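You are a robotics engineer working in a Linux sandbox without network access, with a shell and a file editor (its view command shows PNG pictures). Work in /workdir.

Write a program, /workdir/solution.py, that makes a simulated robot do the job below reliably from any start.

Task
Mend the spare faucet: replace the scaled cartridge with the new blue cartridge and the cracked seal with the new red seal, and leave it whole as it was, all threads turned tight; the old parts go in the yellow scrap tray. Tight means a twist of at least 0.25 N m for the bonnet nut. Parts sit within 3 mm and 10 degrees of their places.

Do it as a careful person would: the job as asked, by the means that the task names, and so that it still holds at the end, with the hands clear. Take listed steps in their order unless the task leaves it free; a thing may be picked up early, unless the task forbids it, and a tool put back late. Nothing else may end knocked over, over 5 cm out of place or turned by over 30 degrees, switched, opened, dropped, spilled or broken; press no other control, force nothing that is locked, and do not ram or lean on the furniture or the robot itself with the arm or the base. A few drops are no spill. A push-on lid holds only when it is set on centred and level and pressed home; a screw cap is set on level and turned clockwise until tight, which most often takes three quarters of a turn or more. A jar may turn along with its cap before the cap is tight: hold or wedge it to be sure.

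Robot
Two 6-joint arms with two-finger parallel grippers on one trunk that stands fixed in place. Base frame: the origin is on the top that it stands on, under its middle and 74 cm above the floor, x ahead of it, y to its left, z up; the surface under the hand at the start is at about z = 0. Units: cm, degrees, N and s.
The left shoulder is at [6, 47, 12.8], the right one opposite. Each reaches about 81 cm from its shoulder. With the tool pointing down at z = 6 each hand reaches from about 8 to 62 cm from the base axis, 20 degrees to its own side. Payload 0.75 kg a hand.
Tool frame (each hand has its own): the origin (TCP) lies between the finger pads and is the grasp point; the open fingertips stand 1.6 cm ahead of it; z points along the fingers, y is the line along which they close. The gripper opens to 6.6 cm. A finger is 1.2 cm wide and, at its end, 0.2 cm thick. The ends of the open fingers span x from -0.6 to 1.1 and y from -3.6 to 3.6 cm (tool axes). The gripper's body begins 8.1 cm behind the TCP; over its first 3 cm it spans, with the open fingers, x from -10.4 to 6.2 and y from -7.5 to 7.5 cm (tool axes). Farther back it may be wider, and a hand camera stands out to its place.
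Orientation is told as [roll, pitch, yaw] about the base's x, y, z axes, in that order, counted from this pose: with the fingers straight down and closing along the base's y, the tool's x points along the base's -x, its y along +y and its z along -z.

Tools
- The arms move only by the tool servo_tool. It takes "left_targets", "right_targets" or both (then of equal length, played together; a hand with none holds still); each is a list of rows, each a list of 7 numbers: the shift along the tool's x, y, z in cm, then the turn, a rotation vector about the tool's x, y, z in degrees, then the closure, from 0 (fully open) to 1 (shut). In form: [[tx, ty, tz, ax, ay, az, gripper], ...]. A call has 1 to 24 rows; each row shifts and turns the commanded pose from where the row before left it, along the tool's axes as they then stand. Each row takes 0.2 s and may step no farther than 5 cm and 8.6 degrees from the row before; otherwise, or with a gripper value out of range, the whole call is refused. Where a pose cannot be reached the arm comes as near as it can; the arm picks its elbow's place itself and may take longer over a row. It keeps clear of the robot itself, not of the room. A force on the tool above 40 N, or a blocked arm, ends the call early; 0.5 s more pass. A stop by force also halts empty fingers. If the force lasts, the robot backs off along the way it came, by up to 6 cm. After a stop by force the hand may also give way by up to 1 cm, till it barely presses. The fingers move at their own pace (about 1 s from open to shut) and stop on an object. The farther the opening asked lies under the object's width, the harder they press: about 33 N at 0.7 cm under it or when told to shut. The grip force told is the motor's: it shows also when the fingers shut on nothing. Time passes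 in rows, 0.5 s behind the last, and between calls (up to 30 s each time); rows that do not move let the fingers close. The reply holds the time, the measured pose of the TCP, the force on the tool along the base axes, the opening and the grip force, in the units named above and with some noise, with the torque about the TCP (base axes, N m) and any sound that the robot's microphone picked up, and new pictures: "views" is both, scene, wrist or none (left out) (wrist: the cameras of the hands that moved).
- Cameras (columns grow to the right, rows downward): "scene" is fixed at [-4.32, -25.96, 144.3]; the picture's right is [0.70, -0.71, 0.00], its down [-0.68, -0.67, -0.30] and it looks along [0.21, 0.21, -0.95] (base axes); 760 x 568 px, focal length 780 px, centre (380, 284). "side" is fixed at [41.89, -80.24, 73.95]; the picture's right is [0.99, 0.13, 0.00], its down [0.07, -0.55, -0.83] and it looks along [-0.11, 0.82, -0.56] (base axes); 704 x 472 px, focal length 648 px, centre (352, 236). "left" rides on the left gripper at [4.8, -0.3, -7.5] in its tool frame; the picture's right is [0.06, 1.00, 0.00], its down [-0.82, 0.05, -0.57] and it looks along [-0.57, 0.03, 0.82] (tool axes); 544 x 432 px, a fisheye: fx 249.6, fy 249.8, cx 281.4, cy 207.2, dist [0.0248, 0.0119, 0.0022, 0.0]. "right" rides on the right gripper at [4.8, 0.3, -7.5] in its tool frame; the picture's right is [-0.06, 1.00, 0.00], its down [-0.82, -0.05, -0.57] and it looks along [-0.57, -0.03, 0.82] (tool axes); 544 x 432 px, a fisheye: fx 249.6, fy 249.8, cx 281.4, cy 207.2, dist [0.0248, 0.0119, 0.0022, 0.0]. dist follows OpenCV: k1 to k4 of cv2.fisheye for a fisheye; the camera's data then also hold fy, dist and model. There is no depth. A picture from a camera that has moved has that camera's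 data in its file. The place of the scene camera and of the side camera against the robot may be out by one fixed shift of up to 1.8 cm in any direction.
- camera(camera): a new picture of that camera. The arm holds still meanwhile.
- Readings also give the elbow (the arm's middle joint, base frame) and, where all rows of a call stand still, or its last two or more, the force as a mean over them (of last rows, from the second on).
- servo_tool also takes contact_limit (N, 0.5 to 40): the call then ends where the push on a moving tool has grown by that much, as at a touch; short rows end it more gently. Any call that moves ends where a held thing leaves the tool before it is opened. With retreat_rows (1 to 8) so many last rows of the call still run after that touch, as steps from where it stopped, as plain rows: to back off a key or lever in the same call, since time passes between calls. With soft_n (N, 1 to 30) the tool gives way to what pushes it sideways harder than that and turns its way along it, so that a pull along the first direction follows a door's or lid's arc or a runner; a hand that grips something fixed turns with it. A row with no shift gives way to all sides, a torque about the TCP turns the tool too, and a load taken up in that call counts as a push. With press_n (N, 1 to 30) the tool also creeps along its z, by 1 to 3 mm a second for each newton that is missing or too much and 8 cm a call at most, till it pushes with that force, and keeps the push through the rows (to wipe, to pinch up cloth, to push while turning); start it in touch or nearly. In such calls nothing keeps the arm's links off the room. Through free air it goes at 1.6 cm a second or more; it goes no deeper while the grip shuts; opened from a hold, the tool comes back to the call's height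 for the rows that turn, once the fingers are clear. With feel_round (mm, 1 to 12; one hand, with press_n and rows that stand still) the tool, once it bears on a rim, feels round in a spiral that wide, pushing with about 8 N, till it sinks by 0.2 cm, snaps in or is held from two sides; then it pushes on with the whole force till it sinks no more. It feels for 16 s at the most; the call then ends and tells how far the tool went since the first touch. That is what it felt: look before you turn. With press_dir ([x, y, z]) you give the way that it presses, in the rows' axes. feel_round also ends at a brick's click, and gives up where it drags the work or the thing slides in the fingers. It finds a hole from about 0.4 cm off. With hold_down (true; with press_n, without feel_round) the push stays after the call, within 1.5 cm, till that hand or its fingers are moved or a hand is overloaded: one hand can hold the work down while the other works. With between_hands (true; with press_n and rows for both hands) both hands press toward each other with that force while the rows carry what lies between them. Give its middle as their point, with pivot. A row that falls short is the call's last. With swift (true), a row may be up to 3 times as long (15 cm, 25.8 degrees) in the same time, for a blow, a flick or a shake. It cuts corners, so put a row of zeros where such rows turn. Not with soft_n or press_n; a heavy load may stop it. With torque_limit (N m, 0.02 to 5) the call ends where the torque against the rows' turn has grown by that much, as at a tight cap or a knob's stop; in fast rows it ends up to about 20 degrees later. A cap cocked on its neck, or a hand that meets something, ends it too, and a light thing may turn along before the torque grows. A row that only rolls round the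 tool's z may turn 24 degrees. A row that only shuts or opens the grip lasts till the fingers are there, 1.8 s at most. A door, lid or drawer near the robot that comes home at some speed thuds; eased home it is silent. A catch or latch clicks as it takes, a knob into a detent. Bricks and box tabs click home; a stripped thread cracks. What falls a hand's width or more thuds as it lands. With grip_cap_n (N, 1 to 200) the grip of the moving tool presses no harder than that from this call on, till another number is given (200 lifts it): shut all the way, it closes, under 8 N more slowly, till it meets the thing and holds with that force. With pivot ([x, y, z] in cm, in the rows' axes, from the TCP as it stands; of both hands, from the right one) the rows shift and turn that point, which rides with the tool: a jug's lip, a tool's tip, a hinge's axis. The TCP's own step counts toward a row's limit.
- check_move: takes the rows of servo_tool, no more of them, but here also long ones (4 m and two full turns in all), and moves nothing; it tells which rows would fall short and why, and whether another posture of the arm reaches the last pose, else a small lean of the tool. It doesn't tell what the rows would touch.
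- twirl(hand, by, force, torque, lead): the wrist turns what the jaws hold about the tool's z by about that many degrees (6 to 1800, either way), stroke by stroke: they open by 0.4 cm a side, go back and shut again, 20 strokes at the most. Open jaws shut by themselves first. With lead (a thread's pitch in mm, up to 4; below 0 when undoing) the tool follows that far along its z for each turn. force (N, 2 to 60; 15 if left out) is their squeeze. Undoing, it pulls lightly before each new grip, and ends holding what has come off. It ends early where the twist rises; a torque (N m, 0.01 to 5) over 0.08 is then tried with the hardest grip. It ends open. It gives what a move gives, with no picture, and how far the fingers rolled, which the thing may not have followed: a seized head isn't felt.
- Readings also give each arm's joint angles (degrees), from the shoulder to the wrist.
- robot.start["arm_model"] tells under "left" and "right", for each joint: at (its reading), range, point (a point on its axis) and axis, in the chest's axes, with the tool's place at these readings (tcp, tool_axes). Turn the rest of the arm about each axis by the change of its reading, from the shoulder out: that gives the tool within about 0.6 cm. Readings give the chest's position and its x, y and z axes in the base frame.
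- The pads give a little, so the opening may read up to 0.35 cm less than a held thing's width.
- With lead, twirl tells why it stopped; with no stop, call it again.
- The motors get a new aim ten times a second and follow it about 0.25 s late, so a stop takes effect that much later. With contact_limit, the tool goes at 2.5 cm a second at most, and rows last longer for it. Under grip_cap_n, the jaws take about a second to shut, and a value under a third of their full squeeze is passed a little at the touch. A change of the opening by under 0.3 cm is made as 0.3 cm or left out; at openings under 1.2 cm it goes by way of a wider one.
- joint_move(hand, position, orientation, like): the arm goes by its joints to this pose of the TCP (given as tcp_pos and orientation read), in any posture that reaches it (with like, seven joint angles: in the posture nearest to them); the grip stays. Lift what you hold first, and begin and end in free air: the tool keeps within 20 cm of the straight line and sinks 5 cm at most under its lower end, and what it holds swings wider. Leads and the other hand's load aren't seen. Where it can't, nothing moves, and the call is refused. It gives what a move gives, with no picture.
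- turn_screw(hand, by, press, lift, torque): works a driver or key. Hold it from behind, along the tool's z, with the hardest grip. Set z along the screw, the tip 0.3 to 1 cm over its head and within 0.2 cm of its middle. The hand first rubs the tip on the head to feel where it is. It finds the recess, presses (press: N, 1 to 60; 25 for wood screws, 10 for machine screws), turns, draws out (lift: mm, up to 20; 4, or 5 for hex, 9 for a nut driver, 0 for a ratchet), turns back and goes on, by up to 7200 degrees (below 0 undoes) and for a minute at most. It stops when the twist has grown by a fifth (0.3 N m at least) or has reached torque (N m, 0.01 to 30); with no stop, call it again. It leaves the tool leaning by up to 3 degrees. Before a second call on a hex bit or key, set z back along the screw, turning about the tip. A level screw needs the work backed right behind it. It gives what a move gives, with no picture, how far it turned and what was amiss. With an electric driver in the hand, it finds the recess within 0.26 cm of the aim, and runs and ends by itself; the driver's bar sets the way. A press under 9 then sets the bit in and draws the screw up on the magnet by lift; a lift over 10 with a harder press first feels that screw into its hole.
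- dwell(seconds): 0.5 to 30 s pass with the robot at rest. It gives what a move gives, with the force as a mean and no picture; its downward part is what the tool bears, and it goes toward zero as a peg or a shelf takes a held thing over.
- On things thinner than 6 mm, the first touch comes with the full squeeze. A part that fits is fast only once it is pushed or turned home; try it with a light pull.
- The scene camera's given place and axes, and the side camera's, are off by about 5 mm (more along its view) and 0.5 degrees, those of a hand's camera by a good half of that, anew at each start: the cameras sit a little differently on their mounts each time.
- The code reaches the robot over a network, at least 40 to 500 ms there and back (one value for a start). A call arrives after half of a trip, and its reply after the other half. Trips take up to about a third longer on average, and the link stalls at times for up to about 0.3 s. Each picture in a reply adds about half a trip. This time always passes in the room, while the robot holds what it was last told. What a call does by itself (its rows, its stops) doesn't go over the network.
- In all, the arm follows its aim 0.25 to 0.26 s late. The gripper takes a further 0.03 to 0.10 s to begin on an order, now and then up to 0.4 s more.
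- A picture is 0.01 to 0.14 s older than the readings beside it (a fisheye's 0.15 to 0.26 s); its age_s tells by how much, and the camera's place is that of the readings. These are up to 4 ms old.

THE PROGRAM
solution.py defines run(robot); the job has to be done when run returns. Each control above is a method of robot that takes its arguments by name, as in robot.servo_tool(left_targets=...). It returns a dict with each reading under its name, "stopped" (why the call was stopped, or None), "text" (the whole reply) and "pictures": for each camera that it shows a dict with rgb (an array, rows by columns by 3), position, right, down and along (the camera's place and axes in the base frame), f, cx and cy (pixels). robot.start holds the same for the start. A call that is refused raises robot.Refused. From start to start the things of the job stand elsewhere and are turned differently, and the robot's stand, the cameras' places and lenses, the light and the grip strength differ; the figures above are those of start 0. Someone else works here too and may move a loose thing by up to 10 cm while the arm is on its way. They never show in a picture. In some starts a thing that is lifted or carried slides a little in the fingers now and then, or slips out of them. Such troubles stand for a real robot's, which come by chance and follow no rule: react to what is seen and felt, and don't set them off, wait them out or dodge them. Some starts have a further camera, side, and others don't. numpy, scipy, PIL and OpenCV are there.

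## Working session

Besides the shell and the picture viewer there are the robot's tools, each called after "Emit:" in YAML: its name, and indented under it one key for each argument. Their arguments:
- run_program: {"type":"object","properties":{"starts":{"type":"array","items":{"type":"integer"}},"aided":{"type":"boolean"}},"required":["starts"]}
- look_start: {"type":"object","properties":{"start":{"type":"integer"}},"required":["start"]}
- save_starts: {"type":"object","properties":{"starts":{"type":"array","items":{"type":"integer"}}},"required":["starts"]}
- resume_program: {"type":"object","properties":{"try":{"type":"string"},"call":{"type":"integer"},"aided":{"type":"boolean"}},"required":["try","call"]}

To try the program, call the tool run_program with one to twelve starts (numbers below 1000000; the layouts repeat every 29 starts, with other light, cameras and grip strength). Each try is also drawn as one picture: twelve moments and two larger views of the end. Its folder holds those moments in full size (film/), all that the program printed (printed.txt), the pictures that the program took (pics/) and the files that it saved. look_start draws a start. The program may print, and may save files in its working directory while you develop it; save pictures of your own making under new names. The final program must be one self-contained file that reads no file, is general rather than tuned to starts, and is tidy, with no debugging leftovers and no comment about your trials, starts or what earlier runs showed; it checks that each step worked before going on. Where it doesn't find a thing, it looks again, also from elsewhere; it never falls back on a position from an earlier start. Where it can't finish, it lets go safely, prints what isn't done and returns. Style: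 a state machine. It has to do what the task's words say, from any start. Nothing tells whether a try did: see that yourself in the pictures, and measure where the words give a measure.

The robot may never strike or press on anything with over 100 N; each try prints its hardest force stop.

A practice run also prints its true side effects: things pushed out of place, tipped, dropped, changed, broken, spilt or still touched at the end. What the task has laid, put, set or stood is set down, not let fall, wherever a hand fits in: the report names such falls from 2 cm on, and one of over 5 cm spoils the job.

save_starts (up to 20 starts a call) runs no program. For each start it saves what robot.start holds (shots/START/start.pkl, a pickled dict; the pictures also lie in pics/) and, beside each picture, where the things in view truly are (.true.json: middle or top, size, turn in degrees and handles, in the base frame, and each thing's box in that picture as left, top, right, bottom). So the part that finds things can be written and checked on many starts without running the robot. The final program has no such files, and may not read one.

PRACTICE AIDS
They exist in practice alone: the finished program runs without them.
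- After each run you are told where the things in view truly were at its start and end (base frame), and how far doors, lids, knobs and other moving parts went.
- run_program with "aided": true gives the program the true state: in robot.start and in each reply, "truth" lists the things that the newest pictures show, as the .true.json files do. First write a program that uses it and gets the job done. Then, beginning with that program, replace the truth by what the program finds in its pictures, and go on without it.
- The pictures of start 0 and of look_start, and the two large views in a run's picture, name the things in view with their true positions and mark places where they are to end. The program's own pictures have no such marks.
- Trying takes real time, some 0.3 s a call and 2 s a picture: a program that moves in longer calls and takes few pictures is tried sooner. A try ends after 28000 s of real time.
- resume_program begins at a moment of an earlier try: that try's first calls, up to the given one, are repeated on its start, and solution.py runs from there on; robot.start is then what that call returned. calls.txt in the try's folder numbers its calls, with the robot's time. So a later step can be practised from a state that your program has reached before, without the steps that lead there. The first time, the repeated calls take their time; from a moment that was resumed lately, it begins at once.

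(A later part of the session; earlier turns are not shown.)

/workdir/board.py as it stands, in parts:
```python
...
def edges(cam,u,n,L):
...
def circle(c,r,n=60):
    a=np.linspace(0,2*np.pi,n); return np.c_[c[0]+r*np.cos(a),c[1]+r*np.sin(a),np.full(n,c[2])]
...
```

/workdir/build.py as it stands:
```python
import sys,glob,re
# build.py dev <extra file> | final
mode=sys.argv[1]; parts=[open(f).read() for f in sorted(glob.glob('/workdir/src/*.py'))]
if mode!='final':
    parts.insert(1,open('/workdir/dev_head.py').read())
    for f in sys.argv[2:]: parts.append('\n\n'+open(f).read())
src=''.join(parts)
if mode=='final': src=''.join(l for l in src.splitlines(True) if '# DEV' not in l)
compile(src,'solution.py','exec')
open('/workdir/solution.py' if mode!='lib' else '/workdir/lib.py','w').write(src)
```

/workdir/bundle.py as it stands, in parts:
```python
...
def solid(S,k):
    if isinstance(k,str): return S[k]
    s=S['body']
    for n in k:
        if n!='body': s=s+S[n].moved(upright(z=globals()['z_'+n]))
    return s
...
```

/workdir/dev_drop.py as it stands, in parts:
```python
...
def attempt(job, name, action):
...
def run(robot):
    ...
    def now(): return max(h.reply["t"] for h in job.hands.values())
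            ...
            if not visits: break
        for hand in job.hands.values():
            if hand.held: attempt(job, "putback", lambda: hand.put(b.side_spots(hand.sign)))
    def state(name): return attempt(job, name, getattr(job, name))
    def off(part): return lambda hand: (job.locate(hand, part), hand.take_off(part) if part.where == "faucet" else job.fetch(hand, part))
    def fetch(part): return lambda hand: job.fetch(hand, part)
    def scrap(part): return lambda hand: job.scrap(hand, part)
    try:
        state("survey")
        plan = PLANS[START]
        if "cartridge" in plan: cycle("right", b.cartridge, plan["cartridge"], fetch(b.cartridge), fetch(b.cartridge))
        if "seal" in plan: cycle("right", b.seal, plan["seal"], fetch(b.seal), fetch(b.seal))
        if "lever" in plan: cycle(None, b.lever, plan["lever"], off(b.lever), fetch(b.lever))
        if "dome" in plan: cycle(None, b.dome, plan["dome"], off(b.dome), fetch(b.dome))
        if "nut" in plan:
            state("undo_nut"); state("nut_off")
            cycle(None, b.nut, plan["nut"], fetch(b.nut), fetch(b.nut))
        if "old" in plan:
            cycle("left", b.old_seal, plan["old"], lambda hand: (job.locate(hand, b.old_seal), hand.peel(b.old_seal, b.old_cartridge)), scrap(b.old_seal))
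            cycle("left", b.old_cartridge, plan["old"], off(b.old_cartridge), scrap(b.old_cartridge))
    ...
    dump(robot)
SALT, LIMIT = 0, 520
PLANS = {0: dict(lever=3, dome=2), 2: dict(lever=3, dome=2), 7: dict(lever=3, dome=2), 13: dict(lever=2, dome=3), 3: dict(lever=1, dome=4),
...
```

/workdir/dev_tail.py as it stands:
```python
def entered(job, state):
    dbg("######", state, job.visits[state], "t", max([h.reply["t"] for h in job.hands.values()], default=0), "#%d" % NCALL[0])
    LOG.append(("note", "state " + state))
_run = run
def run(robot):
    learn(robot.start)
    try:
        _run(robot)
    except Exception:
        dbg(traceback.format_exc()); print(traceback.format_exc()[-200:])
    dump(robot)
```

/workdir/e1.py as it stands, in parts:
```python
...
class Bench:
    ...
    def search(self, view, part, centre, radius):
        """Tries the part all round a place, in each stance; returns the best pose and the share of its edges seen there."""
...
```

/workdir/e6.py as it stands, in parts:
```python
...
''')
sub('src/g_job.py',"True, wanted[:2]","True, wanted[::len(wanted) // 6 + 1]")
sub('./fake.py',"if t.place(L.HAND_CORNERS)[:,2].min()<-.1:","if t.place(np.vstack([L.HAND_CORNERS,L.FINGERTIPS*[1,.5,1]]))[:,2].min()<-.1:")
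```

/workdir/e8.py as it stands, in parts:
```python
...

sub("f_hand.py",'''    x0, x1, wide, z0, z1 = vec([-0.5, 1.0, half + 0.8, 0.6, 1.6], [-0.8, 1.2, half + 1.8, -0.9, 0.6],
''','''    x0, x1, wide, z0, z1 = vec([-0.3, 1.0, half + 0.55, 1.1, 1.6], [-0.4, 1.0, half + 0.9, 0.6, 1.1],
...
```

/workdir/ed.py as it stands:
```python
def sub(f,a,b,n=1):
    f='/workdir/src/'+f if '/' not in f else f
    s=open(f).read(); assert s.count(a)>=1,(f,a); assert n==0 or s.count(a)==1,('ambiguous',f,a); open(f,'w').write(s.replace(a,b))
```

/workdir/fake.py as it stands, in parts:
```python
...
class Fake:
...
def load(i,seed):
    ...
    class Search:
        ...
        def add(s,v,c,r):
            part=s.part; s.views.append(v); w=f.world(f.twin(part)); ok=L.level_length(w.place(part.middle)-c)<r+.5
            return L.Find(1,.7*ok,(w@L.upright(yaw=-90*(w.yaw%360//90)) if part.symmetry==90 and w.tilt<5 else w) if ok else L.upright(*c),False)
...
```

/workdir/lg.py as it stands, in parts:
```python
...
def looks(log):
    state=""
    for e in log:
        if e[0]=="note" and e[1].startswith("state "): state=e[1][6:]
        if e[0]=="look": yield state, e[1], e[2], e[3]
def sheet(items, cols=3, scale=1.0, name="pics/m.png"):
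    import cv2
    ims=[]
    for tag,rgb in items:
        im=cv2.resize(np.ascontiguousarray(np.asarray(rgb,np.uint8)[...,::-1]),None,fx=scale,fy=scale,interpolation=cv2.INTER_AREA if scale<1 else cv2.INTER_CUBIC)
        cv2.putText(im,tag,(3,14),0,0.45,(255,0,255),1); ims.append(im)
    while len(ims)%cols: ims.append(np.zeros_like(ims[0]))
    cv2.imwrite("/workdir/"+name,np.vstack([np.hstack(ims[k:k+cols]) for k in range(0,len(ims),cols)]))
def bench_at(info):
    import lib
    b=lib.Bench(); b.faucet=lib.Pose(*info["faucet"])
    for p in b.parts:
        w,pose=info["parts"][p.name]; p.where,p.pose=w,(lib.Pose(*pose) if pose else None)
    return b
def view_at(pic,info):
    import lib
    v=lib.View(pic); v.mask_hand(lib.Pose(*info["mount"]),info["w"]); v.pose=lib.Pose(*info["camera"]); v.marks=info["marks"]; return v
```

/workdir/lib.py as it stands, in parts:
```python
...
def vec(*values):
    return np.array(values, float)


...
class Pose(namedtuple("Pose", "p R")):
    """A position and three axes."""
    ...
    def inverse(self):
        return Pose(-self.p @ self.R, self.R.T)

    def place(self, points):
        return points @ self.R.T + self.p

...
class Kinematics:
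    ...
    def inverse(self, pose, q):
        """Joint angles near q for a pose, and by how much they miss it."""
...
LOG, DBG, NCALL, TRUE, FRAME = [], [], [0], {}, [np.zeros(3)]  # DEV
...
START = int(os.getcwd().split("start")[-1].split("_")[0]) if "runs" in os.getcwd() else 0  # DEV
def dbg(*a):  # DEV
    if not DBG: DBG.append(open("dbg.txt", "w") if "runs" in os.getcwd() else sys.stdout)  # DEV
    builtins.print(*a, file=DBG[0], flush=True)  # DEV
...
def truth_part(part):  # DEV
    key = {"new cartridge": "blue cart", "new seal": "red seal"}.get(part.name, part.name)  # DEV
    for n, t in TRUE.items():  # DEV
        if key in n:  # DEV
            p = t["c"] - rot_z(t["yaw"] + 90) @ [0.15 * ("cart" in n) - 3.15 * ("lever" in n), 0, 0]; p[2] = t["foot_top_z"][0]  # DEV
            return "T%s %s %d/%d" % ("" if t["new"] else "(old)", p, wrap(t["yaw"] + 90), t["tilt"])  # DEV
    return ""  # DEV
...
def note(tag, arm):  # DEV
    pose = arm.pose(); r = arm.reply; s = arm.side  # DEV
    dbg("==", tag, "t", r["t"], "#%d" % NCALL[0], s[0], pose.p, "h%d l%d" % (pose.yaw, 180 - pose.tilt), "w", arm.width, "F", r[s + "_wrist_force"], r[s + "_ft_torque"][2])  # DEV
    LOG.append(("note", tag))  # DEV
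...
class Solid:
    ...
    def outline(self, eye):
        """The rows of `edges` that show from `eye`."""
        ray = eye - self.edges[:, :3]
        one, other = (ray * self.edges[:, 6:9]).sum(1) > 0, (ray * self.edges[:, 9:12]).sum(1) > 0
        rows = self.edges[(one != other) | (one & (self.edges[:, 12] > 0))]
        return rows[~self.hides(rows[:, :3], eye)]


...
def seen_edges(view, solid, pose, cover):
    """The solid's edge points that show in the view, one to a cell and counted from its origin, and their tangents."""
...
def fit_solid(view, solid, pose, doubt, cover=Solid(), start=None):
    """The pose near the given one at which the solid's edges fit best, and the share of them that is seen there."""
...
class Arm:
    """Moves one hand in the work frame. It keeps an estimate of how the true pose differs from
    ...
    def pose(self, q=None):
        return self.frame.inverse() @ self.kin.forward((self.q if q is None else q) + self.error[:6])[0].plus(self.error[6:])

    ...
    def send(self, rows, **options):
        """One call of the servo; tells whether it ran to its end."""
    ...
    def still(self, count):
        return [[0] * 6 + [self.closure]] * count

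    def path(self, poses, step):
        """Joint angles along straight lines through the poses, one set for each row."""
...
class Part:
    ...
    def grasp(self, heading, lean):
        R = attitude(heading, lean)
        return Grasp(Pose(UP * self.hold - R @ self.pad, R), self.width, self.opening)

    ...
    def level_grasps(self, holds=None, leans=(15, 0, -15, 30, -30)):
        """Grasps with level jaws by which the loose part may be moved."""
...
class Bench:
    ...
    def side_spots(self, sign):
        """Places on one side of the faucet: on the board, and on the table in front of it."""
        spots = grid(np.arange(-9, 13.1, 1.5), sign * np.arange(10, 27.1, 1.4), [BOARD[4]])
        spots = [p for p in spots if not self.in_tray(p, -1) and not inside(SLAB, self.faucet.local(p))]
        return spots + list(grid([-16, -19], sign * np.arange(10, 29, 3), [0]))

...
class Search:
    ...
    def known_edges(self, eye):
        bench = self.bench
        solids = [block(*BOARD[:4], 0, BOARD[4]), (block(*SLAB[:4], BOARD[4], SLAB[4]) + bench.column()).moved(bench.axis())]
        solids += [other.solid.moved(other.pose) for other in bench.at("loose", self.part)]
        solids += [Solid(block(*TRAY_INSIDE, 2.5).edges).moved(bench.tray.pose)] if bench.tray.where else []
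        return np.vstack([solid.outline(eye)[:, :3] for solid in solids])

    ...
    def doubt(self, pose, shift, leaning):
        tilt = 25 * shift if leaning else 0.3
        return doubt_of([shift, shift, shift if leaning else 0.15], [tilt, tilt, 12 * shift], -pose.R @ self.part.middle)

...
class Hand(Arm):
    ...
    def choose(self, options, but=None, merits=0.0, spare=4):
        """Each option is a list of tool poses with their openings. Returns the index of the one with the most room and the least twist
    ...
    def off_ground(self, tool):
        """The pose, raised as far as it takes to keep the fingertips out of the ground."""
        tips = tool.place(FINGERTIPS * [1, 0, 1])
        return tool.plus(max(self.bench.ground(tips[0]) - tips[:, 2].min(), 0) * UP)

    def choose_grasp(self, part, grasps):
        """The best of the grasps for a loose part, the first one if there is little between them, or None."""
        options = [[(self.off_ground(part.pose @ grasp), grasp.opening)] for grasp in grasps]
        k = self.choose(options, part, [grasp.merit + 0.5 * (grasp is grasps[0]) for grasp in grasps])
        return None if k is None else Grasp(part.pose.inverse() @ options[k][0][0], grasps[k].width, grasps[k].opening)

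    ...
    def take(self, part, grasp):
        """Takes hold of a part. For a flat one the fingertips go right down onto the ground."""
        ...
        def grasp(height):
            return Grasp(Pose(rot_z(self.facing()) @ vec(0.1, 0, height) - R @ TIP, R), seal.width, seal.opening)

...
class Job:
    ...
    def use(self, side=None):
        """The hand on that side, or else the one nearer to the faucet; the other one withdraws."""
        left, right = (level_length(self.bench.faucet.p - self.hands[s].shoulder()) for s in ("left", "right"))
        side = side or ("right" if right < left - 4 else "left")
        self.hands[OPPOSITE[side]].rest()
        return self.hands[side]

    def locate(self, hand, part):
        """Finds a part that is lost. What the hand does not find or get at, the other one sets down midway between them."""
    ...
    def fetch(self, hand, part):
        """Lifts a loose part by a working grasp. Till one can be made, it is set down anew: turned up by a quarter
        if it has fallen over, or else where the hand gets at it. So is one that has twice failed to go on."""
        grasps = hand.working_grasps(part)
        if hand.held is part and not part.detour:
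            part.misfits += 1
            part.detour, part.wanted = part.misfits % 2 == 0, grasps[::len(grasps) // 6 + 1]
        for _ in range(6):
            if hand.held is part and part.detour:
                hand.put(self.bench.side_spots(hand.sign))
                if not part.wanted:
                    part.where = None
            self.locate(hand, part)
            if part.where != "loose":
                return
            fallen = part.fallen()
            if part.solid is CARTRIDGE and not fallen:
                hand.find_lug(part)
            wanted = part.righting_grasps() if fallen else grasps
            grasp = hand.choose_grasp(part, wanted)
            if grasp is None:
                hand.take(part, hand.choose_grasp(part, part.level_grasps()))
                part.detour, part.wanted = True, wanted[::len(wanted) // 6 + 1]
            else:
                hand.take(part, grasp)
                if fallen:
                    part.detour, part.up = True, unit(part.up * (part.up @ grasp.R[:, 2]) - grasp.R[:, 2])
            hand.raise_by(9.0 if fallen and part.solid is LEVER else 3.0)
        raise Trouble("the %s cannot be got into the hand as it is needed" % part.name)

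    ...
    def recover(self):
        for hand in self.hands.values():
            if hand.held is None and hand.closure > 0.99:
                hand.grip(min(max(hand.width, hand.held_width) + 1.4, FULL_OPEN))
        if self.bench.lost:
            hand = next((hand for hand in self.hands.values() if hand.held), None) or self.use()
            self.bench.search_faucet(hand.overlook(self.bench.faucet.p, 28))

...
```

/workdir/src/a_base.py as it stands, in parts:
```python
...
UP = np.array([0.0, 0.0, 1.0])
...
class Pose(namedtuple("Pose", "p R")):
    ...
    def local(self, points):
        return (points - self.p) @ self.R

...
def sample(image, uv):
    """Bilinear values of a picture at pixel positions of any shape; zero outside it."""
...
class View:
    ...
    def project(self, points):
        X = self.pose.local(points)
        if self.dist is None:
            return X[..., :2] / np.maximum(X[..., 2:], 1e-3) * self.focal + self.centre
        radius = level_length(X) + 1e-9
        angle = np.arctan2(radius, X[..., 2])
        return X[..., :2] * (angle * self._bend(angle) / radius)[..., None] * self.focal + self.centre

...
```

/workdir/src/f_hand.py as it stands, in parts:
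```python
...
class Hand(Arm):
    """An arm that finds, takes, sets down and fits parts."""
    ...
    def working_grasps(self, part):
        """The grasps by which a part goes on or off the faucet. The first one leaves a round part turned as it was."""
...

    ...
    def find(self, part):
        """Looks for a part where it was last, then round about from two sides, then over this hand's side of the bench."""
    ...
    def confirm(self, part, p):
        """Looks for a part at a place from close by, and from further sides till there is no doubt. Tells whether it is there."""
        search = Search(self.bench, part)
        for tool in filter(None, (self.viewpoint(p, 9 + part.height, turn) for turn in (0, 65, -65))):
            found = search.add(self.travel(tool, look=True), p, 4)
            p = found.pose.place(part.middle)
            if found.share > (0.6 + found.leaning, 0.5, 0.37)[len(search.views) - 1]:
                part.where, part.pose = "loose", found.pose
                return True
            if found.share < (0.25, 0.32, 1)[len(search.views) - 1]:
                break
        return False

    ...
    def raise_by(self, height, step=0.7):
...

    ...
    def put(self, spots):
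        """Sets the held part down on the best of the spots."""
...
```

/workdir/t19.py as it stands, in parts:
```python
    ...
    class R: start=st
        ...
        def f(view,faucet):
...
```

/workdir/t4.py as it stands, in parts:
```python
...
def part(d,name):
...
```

```bash
cd /workdir && PYTHONPATH=. python3 - <<'E'
from ed import sub
sub('f_hand.py','''    def choose_grasp(self, part, grasps):
        """The best of the grasps for a loose part, the first one if there is little between them, or None."""
        options = [[(self.off_ground(part.pose @ grasp), grasp.opening)] for grasp in grasps]
        k = self.choose(options, part, [grasp.merit + 0.5 * (grasp is grasps[0]) for grasp in grasps])
''','''    def choose_grasp(self, part, grasps, later=()):
        """The best of the grasps for a loose part, or None. The first one is preferred, and so are those
        that come from the same side as one that is to be made later."""
        options = [[(self.off_ground(part.pose @ grasp), grasp.opening)] for grasp in grasps]
        likeness = [max((grasp.R[:, 2] @ other.R[:, 2] for other in later), default=0) for grasp in grasps]
        k = self.choose(options, part, 2 * vec(*likeness) + [grasp.merit + 0.5 * (grasp is grasps[0]) for grasp in grasps])
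''')
sub('g_job.py','''                hand.take(part, hand.choose_grasp(part, part.level_grasps()))
                part.detour, part.wanted = True''','''                hand.take(part, hand.choose_grasp(part, part.level_grasps(), wanted))
                part.detour, part.wanted = True''')
E
python3 build.py dev dev_tail.py; python3 build.py lib; OMP_NUM_THREADS=1 python3 fake.py 26:1241 4 13 0 | cut -c1-400
cat > t36.py <<'E'
import os; os.environ["OMP_NUM_THREADS"]="1"
from lg import *
import lib, time, glob
from lib import *
lib.dbg=lambda *a:None
def cases(run):
    start,log=load(run); out=[]; on=None
    for k,e in enumerate(log):
        if e[0]=="note" and e[1].startswith("find "): on=e[1][5:]; n=0
        elif e[0]=="look" and on:
            out.append((run,on,e[2],e[3])); on=None
    return out
def one(run):
    res=[]
    try: cs=cases(run)
    except Exception as x: return []
    for run,name,pic,i in cs:
        b=bench_at(i); part=[p for p in b.parts if p.name==name][0]; part.where=None
        tool=Pose(*i["camera"])@Pose(*i["mount"]).inverse(); dist=(2-tool.p[2])/tool.R[2,2]; c=tool.p+tool.R[:,2]*dist
        if dist>21 or part.pose is None: continue
        v=view_at(pic,i); t=time.process_time(); f=Search(b,part).add(v,c,4); t=time.process_time()-t
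        key={"new cartridge":"blue cart","new seal":"red seal"}.get(name,name); tr=[x for n,x in i["truth"].items() if key in n]
        mid=(part.solid.edges[:,:3].max(0)+part.solid.edges[:,:3].min(0))/2
        res.append("%s %-14s share %.2f lean %d %s tilt %.0f %.1fs %s"%(run,name,f.share,f.leaning,f.pose.place(mid),f.pose.tilt,t,"err %.2f T%d"%(np.linalg.norm(f.pose.place(mid)-tr[0]["c"]),tr[0]["tilt"]) if tr else ""))
    return res
if __name__=="__main__":
    from multiprocessing import Pool
    runs=[os.path.basename(os.path.dirname(p)) for pre in sys.argv[1:] for p in sorted(glob.glob("runs/%s*/log.pkl"%pre))]
    for r in Pool(2).imap(one,runs):
        for l in r: print(l,flush=True)
E
python3 t36.py 011 014 016
```

```text
@@ 26:1241 t 566 calls 317 pics 117 cpu 9 | -5,12h-89 12,10h-76 -0,17h8 9,19h-40 7,23h-38 8,-12h47 14,9h-76 -16,22h-103 -15,28h21 | put the dome on: the dome slipped from the hand / put the dome on: the left hand cannot get at the dome / OK | ['SLIP dome [15.  4.  3.] 90', 'hand hits dome [ 10.5 -10.2   6.8]', 'hand hits dome [ 10.8 -10.5   6. ]', 'hand hits dome [ 11.1 -10.8   5.2]', 'hand hits d
@@ 4 t 481 calls 275 pics 99 cpu 6 | -1,15h-16 10,10h-99 -8,21h-104 9,20h-30 6,24h-27 -9,-16h-268 -9,-26h52 | OK | 
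@@ 13 t 466 calls 264 pics 94 cpu 6 | 9,-16h34 -3,-13h48 3,-25h27 8,20h-11 6,24h-39 -9,-26h-262 | OK | 
@@ 0 t 461 calls 263 pics 95 cpu 6 | -4,12h-73 10,10h-94 -0,21h0 9,20h-24 6,24h-20 1,-26h-254 | OK | 
011_start0 new cartridge  share 0.66 lean 0 [ -9.4  -34.84   3.72] tilt 0 0.7s err 0.27 T0
011_start0 new seal       share 0.69 lean 0 [ -4.01 -24.11   1.9 ] tilt 0 0.1s err 0.11 T0
011_start0 new seal       share 0.73 lean 0 [  3.17 -26.83   1.09] tilt 0 0.1s err 0.13 T0
011_start0 new seal       share 0.74 lean 0 [  3.18 -26.84   1.09] tilt 0 0.1s err 0.14 T0
011_start0 new seal       share 0.74 lean 0 [  3.13 -26.7    1.08] tilt 0 0.1s err 0.11 T0
011_start0 new seal       share 0.77 lean 0 [  2.95 -26.66   1.07] tilt 0 0.1s err 0.09 T0
011_start16 new cartridge  share 0.58 lean 0 [-13.73 -17.5    3.76] tilt 0 0.7s err 0.24 T0
011_start16 new seal       share 0.57 lean 0 [ -3.97 -24.05   1.93] tilt 0 0.5s err 0.06 T0
011_start16 lever          share 0.07 lean 1 [ 5.44 -4.57  5.87] tilt 139 1.6s err 18.97 T90
011_start16 lever          share 0.09 lean 1 [ 5.43 -2.33  6.46] tilt 54 1.5s err 20.44 T90
011_start16 lever          share 0.04 lean 0 [ 3.15 -2.31  4.54] tilt 10 1.4s err 18.46 T90
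011_start16 lever          share 0.10 lean 1 [ 5.94 -3.77  5.5 ] tilt 58 1.7s err 19.76 T90
011_start16 lever          share 0.08 lean 1 [ 5.51 -2.19  6.22] tilt 57 1.4s err 20.54 T90
011_start16 lever          share 0.03 lean 1 [ 6.13 -2.81  5.66] tilt 40 1.2s err 20.51 T90
011_start2 new cartridge  share 0.74 lean 0 [  2.13 -15.56   4.59] tilt 0 0.3s err 0.14 T0
011_start2 new cartridge  share 0.00 lean 0 [2.75 4.04 5.75] tilt 0 0.2s err 7.92 T0
011_start2 new seal       share 0.75 lean 0 [ -3.98 -24.04   1.93] tilt 0 0.1s err 0.10 T0
011_start30 new cartridge  share 0.68 lean 0 [  8.14 -11.17   4.6 ] tilt 0 0.3s err 0.24 T0
011_start30 new seal       share 0.73 lean 0 [ -3.97 -24.06   1.95] tilt 0 0.1s err 0.08 T0
011_start30 new seal       share 0.80 lean 0 [ 12.47 -19.53   1.05] tilt 0 0.1s err 0.14 T0
011_start30 new seal       share 0.78 lean 0 [ 12.55 -19.37   1.05] tilt 0 0.1s err 0.11 T0
011_start30 new seal       share 0.79 lean 0 [ 12.53 -19.27   1.05] tilt 0 0.1s err 0.19 T0
011_start30 new seal       share 0.78 lean 0 [ 12.62 -19.21   1.04] tilt 0 0.1s err 0.13 T0
011_start35 new cartridge  share 0.70 lean 0 [ -7.81 -14.68   4.61] tilt 0 0.3s err 0.16 T0
011_start35 new seal       share 0.81 lean 0 [ -3.99 -24.07   1.95] tilt 0 0.1s err 0.09 T0
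011_start35 new seal       share 0.00 lean 0 [3.68 6.82 3.87] tilt 0 0.2s err 11.97 T26
011_start35 new seal       share 0.00 lean 0 [ 5.07 10.32  1.07] tilt 0 0.2s err 16.55 T25
011_start35 new seal       share 0.00 lean 0 [3.05 7.46 2.2 ] tilt 0 0.2s err 13.48 T25
011_start35 new seal       share 0.00 lean 0 [3.78 7.37 3.87] tilt 0 0.2s err 12.31 T25
011_start35 new seal       share 0.00 lean 0 [5.33 7.26 3.87] tilt 0 0.2s err 12.80 T25
011_start35 new seal       share 0.00 lean 0 [ 4.88 10.33  1.07] tilt 0 0.2s err 16.50 T25
011_start4 lever          share 0.30 lean 0 [-2.17  9.61  2.  ] tilt 178 1.7s err 5.88 T178
011_start4 lever          share 0.30 lean 0 [-2.24  9.72  2.  ] tilt 178 1.6s err 5.95 T178
011_start4 lever          share 0.29 lean 1 [-2.55  9.89  2.55] tilt 174 1.5s err 6.28 T178
011_start4 lever          share 0.27 lean 0 [-2.33  9.86  1.97] tilt 178 1.6s err 6.03 T178
011_start4 lever          share 0.28 lean 1 [-2.33  9.58  2.55] tilt 155 1.5s err 6.07 T178
011_start4 new cartridge  share 0.68 lean 1 [-17.1  -23.18   1.35] tilt 90 0.7s err 0.27 T90
011_start4 new cartridge  share 0.67 lean 0 [ -8.77 -25.6    4.61] tilt 0 0.2s err 0.19 T0
011_start4 new seal       share 0.74 lean 0 [ -4.   -24.06   1.93] tilt 0 0.1s err 0.07 T0
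011_start4 new seal       share 0.78 lean 0 [  6.48 -24.75   1.06] tilt 0 0.1s err 0.07 T0
011_start4 new seal       share 0.73 lean 0 [  6.64 -24.73   1.04] tilt 0 0.1s err 0.08 T0
011_start4 new seal       share 0.76 lean 0 [  6.84 -24.72   1.04] tilt 0 0.1s err 0.07 T0
011_start4 new seal       share 0.78 lean 0 [  7.09 -24.61   1.04] tilt 0 0.1s err 0.11 T0
011_start49 cracked seal   share 0.14 lean 0 [ 6.52 -3.33  3.91] tilt 0 0.2s err 11.32 T0
011_start49 new cartridge  share 0.75 lean 0 [ -1.66 -12.35   4.6 ] tilt 0 0.2s err 0.19 T0
011_start49 new seal       share 0.72 lean 0 [ -3.95 -24.01   1.94] tilt 0 0.1s err 0.06 T0
011_start49 new seal       share 0.82 lean 0 [  5.72 -16.3    1.07] tilt 0 0.1s err 0.03 T0
011_start49 new seal       share 0.82 lean 0 [  5.82 -16.37   1.12] tilt 0 0.1s err 0.08 T0
011_start49 new seal       share 0.80 lean 0 [  5.69 -16.12   1.1 ] tilt 0 0.1s err 0.02 T0
011_start49 new seal       share 0.78 lean 0 [  5.73 -15.94   1.09] tilt 0 0.1s err 0.05 T0
011_start49 new seal       share 0.81 lean 0 [  5.85 -15.94   1.09] tilt 0 0.1s err 0.06 T0
011_start52 new cartridge  share 0.70 lean 0 [-11.32 -17.83   4.66] tilt 0 0.3s err 0.15 T0
011_start52 cracked seal   share -0.05 lean 1 [  6.01 -10.17   1.57] tilt 20 0.2s err 16.09 T0
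011_start52 new seal       share 0.72 lean 0 [ -4.   -24.05   1.92] tilt 0 0.1s err 0.05 T0
011_start52 lever          share 0.35 lean 1 [-0.32  6.84  4.99] tilt 98 1.6s err 13.08 T6
011_start55 new cartridge  share 0.58 lean 0 [-21.2  -23.07   3.73] tilt 0 0.7s err 0.27 T0
011_start55 new seal       share 0.68 lean 0 [ -3.94 -24.03   1.91] tilt 0 0.1s err 0.07 T0
011_start8 new cartridge  share 0.57 lean 0 [-17.8  -18.66   1.48] tilt 90 0.7s err 0.13 T90
011_start8 new cartridge  share 0.73 lean 0 [  0.07 -23.99   4.6 ] tilt 0 0.2s err 0.23 T0
011_start8 new seal       share 0.74 lean 0 [ -3.98 -24.05   1.94] tilt 0 0.1s err 0.07 T0
011_start9 new cartridge  share 0.29 lean 0 [ -9.06 -13.8    4.66] tilt 0 0.6s err 0.17 T0
011_start9 new cartridge  share 0.00 lean 0 [  8.31 -19.54   5.75] tilt 0 0.2s err 6.79 T0
011_start9 new seal       share 0.59 lean 1 [ -3.98 -24.     1.82] tilt 4 0.4s err 0.09 T0
014_start32 new cartridge  share 0.74 lean 0 [  4.92 -12.1    4.57] tilt 0 0.3s err 0.15 T0
014_start32 new seal       share 0.80 lean 0 [ -4.03 -24.09   1.92] tilt 0 0.1s err 0.10 T0
014_start36 bonnet nut     share 0.23 lean 1 [ 2.47 -5.1   6.26] tilt 57 0.6s err 8.28 T0
014_start36 new cartridge  share 0.67 lean 0 [ -5.11 -13.18   4.63] tilt 0 0.3s err 0.07 T0
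014_start36 new seal       share 0.75 lean 0 [ -3.98 -24.05   1.92] tilt 0 0.1s err 0.06 T0
014_start39 new cartridge  share 0.71 lean 0 [  0.49 -16.75   4.6 ] tilt 0 0.2s err 0.15 T0
014_start39 new seal       share 0.70 lean 0 [ -4.01 -24.04   1.92] tilt 0 0.1s err 0.05 T0
014_start41 cracked seal   share 0.79 lean 1 [ 8.58 23.04  2.8 ] tilt 90 0.3s err 0.05 T90
014_start41 cracked seal   share 0.25 lean 0 [-10.15 -34.11   0.27] tilt 0 0.4s err 60.16 T90
014_start41 cracked seal   share 0.37 lean 0 [ -9.83 -35.03   0.2 ] tilt 0 0.4s err 60.94 T90
014_start41 cracked seal   share 0.40 lean 1 [ -7.06 -33.9    1.43] tilt 36 0.4s err 59.03 T90
014_start41 cracked seal   share 0.38 lean 0 [ -9.83 -35.01   0.19] tilt 0 0.4s err 60.92 T90
014_start43 new cartridge  share 0.72 lean 0 [ -9.15 -14.51   4.61] tilt 0 0.3s err 0.24 T0
014_start43 new seal       share 0.83 lean 0 [ -3.98 -24.05   1.95] tilt 0 0.1s err 0.07 T0
014_start48 new cartridge  share 0.69 lean 0 [  5.77 -12.05   4.58] tilt 0 0.3s err 0.22 T0
014_start48 new seal       share 0.77 lean 0 [ -3.98 -24.03   1.95] tilt 0 0.1s err 0.07 T0
014_start50 new cartridge  share 0.62 lean 0 [  2.51 -36.39   3.71] tilt 0 0.7s err 0.37 T0
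014_start50 new seal       share 0.70 lean 0 [ -3.94 -24.01   1.93] tilt 0 0.1s err 0.07 T0
014_start53 new cartridge  share 0.75 lean 0 [  3.5  -17.82   4.61] tilt 0 0.2s err 0.23 T0
014_start53 new seal       share 0.67 lean 0 [ -3.95 -24.01   1.9 ] tilt 0 0.1s err 0.05 T0
014_start56 new cartridge  share 0.63 lean 0 [  6.65 -12.89   4.59] tilt 0 0.6s err 0.12 T0
014_start56 new seal       share 0.66 lean 0 [ -3.97 -24.02   1.92] tilt 0 0.4s err 0.04 T0
016_start205 new cartridge  share 0.75 lean 0 [  2.1  -15.55   4.61] tilt 0 0.3s 
016_start205 cracked seal   share 0.00 lean 1 [ 6.62 -3.57  5.05] tilt 60 0.2s 
016_start205 new seal       share 0.65 lean 0 [ -4.01 -24.05   1.92] tilt 1 0.4s 
016_start207 new cartridge  share 0.63 lean 0 [-17.1  -23.24   1.5 ] tilt 90 0.7s 
016_start207 new cartridge  share 0.69 lean 0 [-16.68 -22.96   1.48] tilt 90 0.3s 
016_start207 new cartridge  share 0.72 lean 0 [ -8.87 -25.34   4.6 ] tilt 0 0.3s 
016_start207 new seal       share 0.80 lean 0 [ -4.   -24.07   1.93] tilt 0 0.1s 
016_start211 new cartridge  share 0.58 lean 0 [-17.83 -18.73   1.47] tilt 90 0.6s 
016_start211 new cartridge  share 0.70 lean 0 [ -0.01 -23.92   4.62] tilt 0 0.3s 
016_start211 new seal       share 0.57 lean 0 [ -3.97 -24.03   1.93] tilt 0 0.4s 
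016_start215 cracked seal   share 0.26 lean 0 [ 6.52 -3.22  3.85] tilt 0 0.3s 
016_start215 new cartridge  share 0.74 lean 0 [ -9.94 -33.98   3.71] tilt 0 0.3s 
016_start215 new seal       share 0.80 lean 0 [ -4.01 -24.11   1.94] tilt 0 0.1s 
016_start216 new cartridge  share 0.60 lean 0 [-19.98 -18.53   3.74] tilt 0 0.7s 
016_start216 new seal       share 0.78 lean 0 [ -3.93 -24.     1.91] tilt 0 0.1s 
016_start216 dome           share 0.73 lean 0 [ -2.73 -19.08   2.91] tilt 0 0.3s 
016_start219 new cartridge  share 0.56 lean 0 [-13.73 -17.53   3.74] tilt 0 0.7s 
016_start219 new seal       share 0.59 lean 0 [ -3.96 -24.03   1.9 ] tilt 0 0.4s 
```

```bash
cd /workdir && cat > t37.py <<'E'
from t36 import *
import cv2
items=[]
for run,name,pic,i in cases("011_start9")[:1]+cases("016_start219")[:1]+cases("016_start211")[:1]:
    b=bench_at(i); part=[p for p in b.parts if p.name==name][0]; part.where=None
    tool=Pose(*i["camera"])@Pose(*i["mount"]).inverse(); dist=(2-tool.p[2])/tool.R[2,2]; c=tool.p+tool.R[:,2]*dist
    v=view_at(pic,i); S=Search(b,part); f=S.add(v,c,4)
    im=np.array(pic["rgb"]).copy(); im2=im.copy()
    for u in v.project(f.pose.place(part.solid.outline(f.pose.local(v.pose.p))[:,:3])): cv2.circle(im2,(int(u[0]),int(u[1])),0,(255,255,0),-1)
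    for u in v.project(S.known_edges(v.pose.p)): cv2.circle(im2,(int(u[0]),int(u[1])),0,(255,0,0),-1)
    items+=[("%s %.2f"%(run,f.share),im),("",im2)]
    print(f.share, fit_solid(v,part.solid,f.pose,S.doubt(f.pose,0.3,0),S.cover)[1], len(seen_edges(v, part.solid, f.pose, S.cover)[0]) / len(part.solid.outline(f.pose.local(v.pose.p))))
sheet(items,2)
E
python3 t37.py
```

```text
0.28519952297210693 0.42218348383903503 1.0
0.5551014542579651 0.5980789065361023 1.0
0.5752564668655396 0.6111354231834412 1.0
```

View /workdir/pics/m.png

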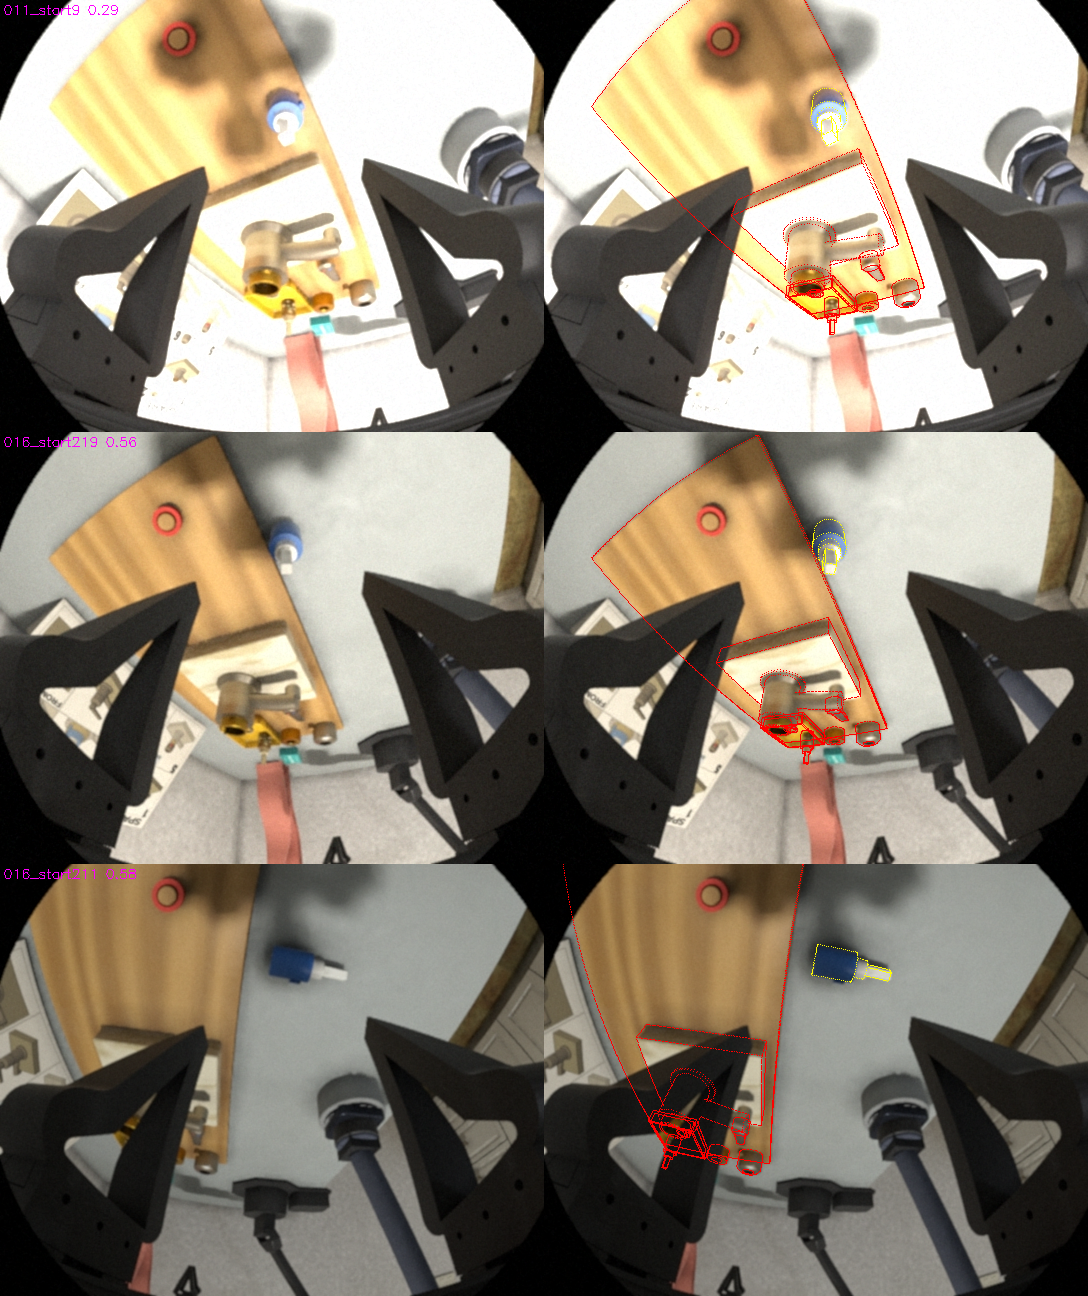

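```bash
cd /workdir && cat > t38.py <<'E'
from t36 import *
def one(run):
    try: start,log=load(run)
    except Exception: return ""
    out=[]; done=set()
    for st,side,pic,i in looks(log):
        if st not in("dome_off","undo_nut","scrap_seal","nut_on","dome_on","lever_on") or i["w"]<3.5 or any(w=="hand" for w,_ in i["parts"].values()): continue
        for name in("lever","dome","bonnet nut"):
            if name in done or i["parts"][name][0]!="loose": continue
            b=bench_at(i); part=[p for p in b.parts if p.name==name][0]; c=part.pose.place(part.middle); cam=Pose(*i["camera"])
            d=np.linalg.norm(c-cam.p)
            if not 14<d<26: continue
            v=view_at(pic,i)
            if sample(v.clear,v.project(part.pose.place(part.points))).mean()<0.95: continue
            part.where=None; f=Search(b,part).add(v,c+[1,0,0],4); done.add(name)
            out.append("%s %.2f%s e%.1f"%(name[:5],f.share,"L"*f.leaning,np.linalg.norm(f.pose.place(part.middle)-c))); lev=np.median(v.value)
    return "%s lev %d: %s"%(run,lev," | ".join(out)) if out else ""
if __name__=="__main__":
    from multiprocessing import Pool
    runs=[os.path.basename(os.path.dirname(p)) for pre in sys.argv[1:] for p in sorted(glob.glob("runs/%s*/log.pkl"%pre))]
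    for r in Pool(2).imap(one,runs): print(r,flush=True)
E
python3 t38.py 011 014 016
```

```text
011_start0 lev 130: bonne 0.56 e0.3
011_start16 lev 96: lever 0.57 e0.2 | dome 0.70 e0.1 | bonne 0.51 e0.7
011_start2 lev 113: dome 0.81 e0.1 | lever 0.66 e0.5 | bonne 0.58 e0.1
011_start30 lev 93: lever 0.59 e0.3 | dome 0.75 e0.2
011_start35 lev 120: dome 0.70 e0.3 | bonne 0.77 e0.2
011_start4 lev 122: lever 0.05 e3.9 | dome 0.54L e0.1
011_start49 lev 98: lever 0.56 e0.4 | dome 0.77 e0.1
011_start52 lev 109: lever 0.57 e0.1 | dome 0.67 e0.2 | bonne 0.66 e0.0
011_start55 lev 115: lever 0.58L e0.5 | dome 0.71 e0.1 | bonne 0.51 e0.8
011_start8 lev 90: lever 0.54 e0.2 | dome 0.72 e0.2 | bonne 0.54 e0.8
011_start9 lev 148: lever 0.50L e0.4 | bonne 0.57 e0.7 | dome 0.63L e0.1
014_start32 lev 125: dome 0.67 e0.2 | lever 0.38 e0.6 | bonne 0.66 e0.7
014_start36 lev 132: dome 0.81 e0.1 | lever 0.64 e0.8 | bonne 0.66 e0.6
014_start39 lev 110: lever 0.58 e0.1 | dome 0.77 e0.1 | bonne 0.55 e0.8
014_start41 lev 132: dome 0.76 e0.1 | bonne 0.77 e0.2 | lever 0.64 e0.1
014_start43 lev 113: dome 0.76 e0.1 | lever 0.67 e0.8 | bonne 0.65 e0.8
014_start48 lev 92: lever 0.64 e0.2 | dome 0.73 e0.2 | bonne 0.52 e0.9
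014_start50 lev 107: dome 0.79 e0.1 | bonne 0.71 e0.1 | lever 0.69 e0.2
014_start53 lev 121: dome 0.51 e0.1 | bonne 0.47 e0.1 | lever 0.40 e0.2
014_start56 lev 113: lever 0.61L e0.4 | dome 0.78 e0.1 | bonne 0.56 e0.7
016_start205 lev 101: dome 0.78 e0.1 | lever 0.62 e0.2 | bonne 0.62 e0.1
016_start207 lev 121: dome 0.69 e0.1 | lever 0.64 e0.9 | bonne 0.59 e0.7
016_start211 lev 99: dome 0.73 e0.1 | lever 0.65L e0.6 | bonne 0.50 e0.8
016_start215 lev 100: dome 0.70 e0.3 | bonne 0.79 e0.2 | lever 0.58 e0.1
016_start216 lev 96: dome 0.73 e0.1 | bonne 0.72 e0.1 | lever 0.56 e0.1
016_start219 lev 123: lever 0.61 e0.2 | dome 0.78 e0.2 | bonne 0.60 e0.6
```

```bash
cd /workdir && PYTHONPATH=. python3 - <<'E'
from ed import sub
sub('f_hand.py','''            p = found.pose.place(part.middle)
            if found.share > (0.6 + found.leaning, 0.5, 0.37)[len(search.views) - 1]:
                part.where, part.pose = "loose", found.pose
                return True
            if found.share < (0.25, 0.32, 1)[len(search.views) - 1]:
''','''            p, trust = found.pose.place(part.middle), found.share + 0.1 * part.new
            if trust > (0.6 + found.leaning, 0.5, 0.37)[len(search.views) - 1]:
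                part.where, part.pose = "loose", found.pose
                return True
            if trust < (0.25, 0.32, 1)[len(search.views) - 1]:
''')
s=open('dev_drop.py').read()
s=s.replace('''    try:
        state("survey")
        plan = PLANS[START]
''','''    def flat(order):
        part = b.seal
        if not attempt(job, "get seal", lambda: job.fetch(job.use("right"), part)): return
        hand = job.use("right")
        for name in order:
            if now() > LIMIT: break
            if hand.held: attempt(job, "put seal", lambda: hand.put([p for p in b.side_spots(-1) if p[2] > 0.5 and rng.rand() < 0.3]))
            if part.where is None: attempt(job, "find seal", lambda: hand.find(part))
            dbg("######", "VARIANT", name)
            Hand.touch_down = VARIANTS[name]; part.squeeze = 20 if "20" in name else 10
            hand.extra = dict(press_n=3) if "press" in name else {}
            grasps = [g for g in part.level_grasps() if g.merit < 0] if "wall" in name else [g for g in part.level_grasps(leans=[0]) if g.merit == 0] if "up" in name else hand.working_grasps(part)
            try:
                hand.take(part, hand.choose_grasp(part, grasps)); w = hand.width; hand.raise_by(3.0)
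                out.append("%s:%.2f/%.2f" % (name, w, hand.width))
            except Trouble as trouble:
                out.append("%s:FAIL" % name); dbg("TROUBLE", trouble); job.recover()
            dbg("RESULT", out[-1], truth_part(part))
        Hand.touch_down = VARIANTS["sink"]; part.squeeze = 10; hand.extra = {}
        if hand.held: attempt(job, "put seal", lambda: hand.put(b.side_spots(-1)))
    try:
        state("survey")
        plan = PLANS[START]
        if "flat" in plan: flat(plan["flat"])
''')
a=s.index("SALT, LIMIT")
s=s[:a]+'''_td = Hand.touch_down
def _noted(s, part): note("before", s); _td(s, part); note("touched", s)
VARIANTS = {k: _noted for k in ("sink", "sink20", "press", "wall", "up")}; VARIANTS["none"] = lambda s, part: note("before", s)
_grip = Arm.grip
def _grip_extra(s, width, **o):
    e = getattr(s, "extra", {})
    if e and width == 0:
        s.closure = 1.0; s.send(s.still(8), press_dir=[float(v) for v in -UP @ s.pose().R], **e, **o); return s.width
    return _grip(s, width, **o)
Arm.grip = _grip_extra
SALT, LIMIT = 1, 300
ORDER = ["sink", "none", "sink20", "up", "wall", "press", "sink", "none", "sink"]
PLANS = {0: dict(lever=2, dome=2), 2: dict(lever=3), 7: dict(lever=2, dome=2), 13: dict(lever=0, dome=3), 3: dict(lever=0, dome=3),
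         5: dict(flat=ORDER), 6: dict(flat=ORDER[::-1]), 10: dict(cartridge=2, seal=3),
         11: dict(lever=0, dome=0, nut=3), 23: dict(lever=0, dome=0, nut=3), 14: dict(lever=0, dome=0, nut=0, old=2), 15: dict(lever=0, dome=0, nut=0, old=2), 1: dict(lever=0, dome=0)}
'''
open('dev_drop.py','w').write(s)
E
python3 build.py dev dev_drop.py
cat > t39.py <<'E'
import os; os.environ['OMP_NUM_THREADS']='1'
import fake, io, sys, numpy as np
for i in map(int,sys.argv[1:]):
    L,f=fake.load(i,None); out=io.StringIO(); L.DBG[:]=[out]; L.START=i; L.truth_part=lambda p:"T x"
    L.run(f); print(i,f.t,f.notes[:4]); open('/tmp/d%d.txt'%i,'w').write(out.getvalue())
E
python3 t39.py 5 6 10
```

```text
sink:2.96/2.96 | none:2.96/2.96 | sink20:2.96/2.96 | up:2.96/2.96 | wall:0.72/0.72 | press:2.96/2.96 | sink:2.96/2.96 | none:2.96/2.96 | sink:2.96/2.96
5 186.79999999999882 ['load hits new cartridge [  4.5 -18.4   3.2]', 'hand hits new cartridge [  4.8 -18.1   3.4]', 'load hits new cartridge [  4.8 -18.1   2.4]', 'hand hits new cartridge [  4.8 -18.1   3. ]']
sink:2.96/2.96 | none:2.96/2.96 | sink:2.96/2.96 | press:2.96/2.96 | wall:0.94/0.94 | up:2.96/2.96 | sink20:2.96/2.96 | none:2.96/2.96 | sink:2.96/2.96
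6 187.7999999999988 ['hand hits new seal [ 10.9 -26.1   2. ]', 'hand hits new cartridge [ -4.2 -18.1   2.9]']
new cartridge ['x']: 1 (24s) | new cartridge ['x']: 1 (17s) | new seal ['x']: 1 (16s) | new seal ['x']: 1 (18s) | new seal ['x']: 1 (18s)
10 155.4999999999997 ['dropped new cartridge 14.4292444406981', 'TILTED new cartridge 15.131635335265013', 'dropped new seal 11.930334756248127', 'TILTED new seal 6.12742548617914']
```

```bash
cd /workdir && python3 - <<'E'
s=open('dev_drop.py').read()
s=s.replace('''        part = b.seal
''','''        part = b.seal
        attempt(job, "find cart", lambda: job.locate(job.use("right"), b.cartridge))
''')
open('dev_drop.py','w').write(s)
E
python3 build.py dev dev_drop.py; python3 t39.py 5 6
```

```text
sink:2.96/2.96 | none:2.96/2.96 | sink20:2.96/2.96 | up:2.96/2.96 | wall:0.72/0.72 | press:2.96/2.96 | sink:2.96/2.96 | none:2.96/2.96 | sink:2.96/2.96
5 200.1999999999983 ['hand hits new seal [ -6.2 -17.4   1.8]']
sink:2.96/2.96 | none:2.96/2.96 | sink:2.96/2.96 | press:2.96/2.96 | wall:0.94/0.94 | up:2.96/2.96 | sink20:2.96/2.96 | none:2.96/2.96 | sink:2.96/2.96
6 192.7999999999986 ['hand hits new seal [ 10.9 -26.1   2. ]']
```

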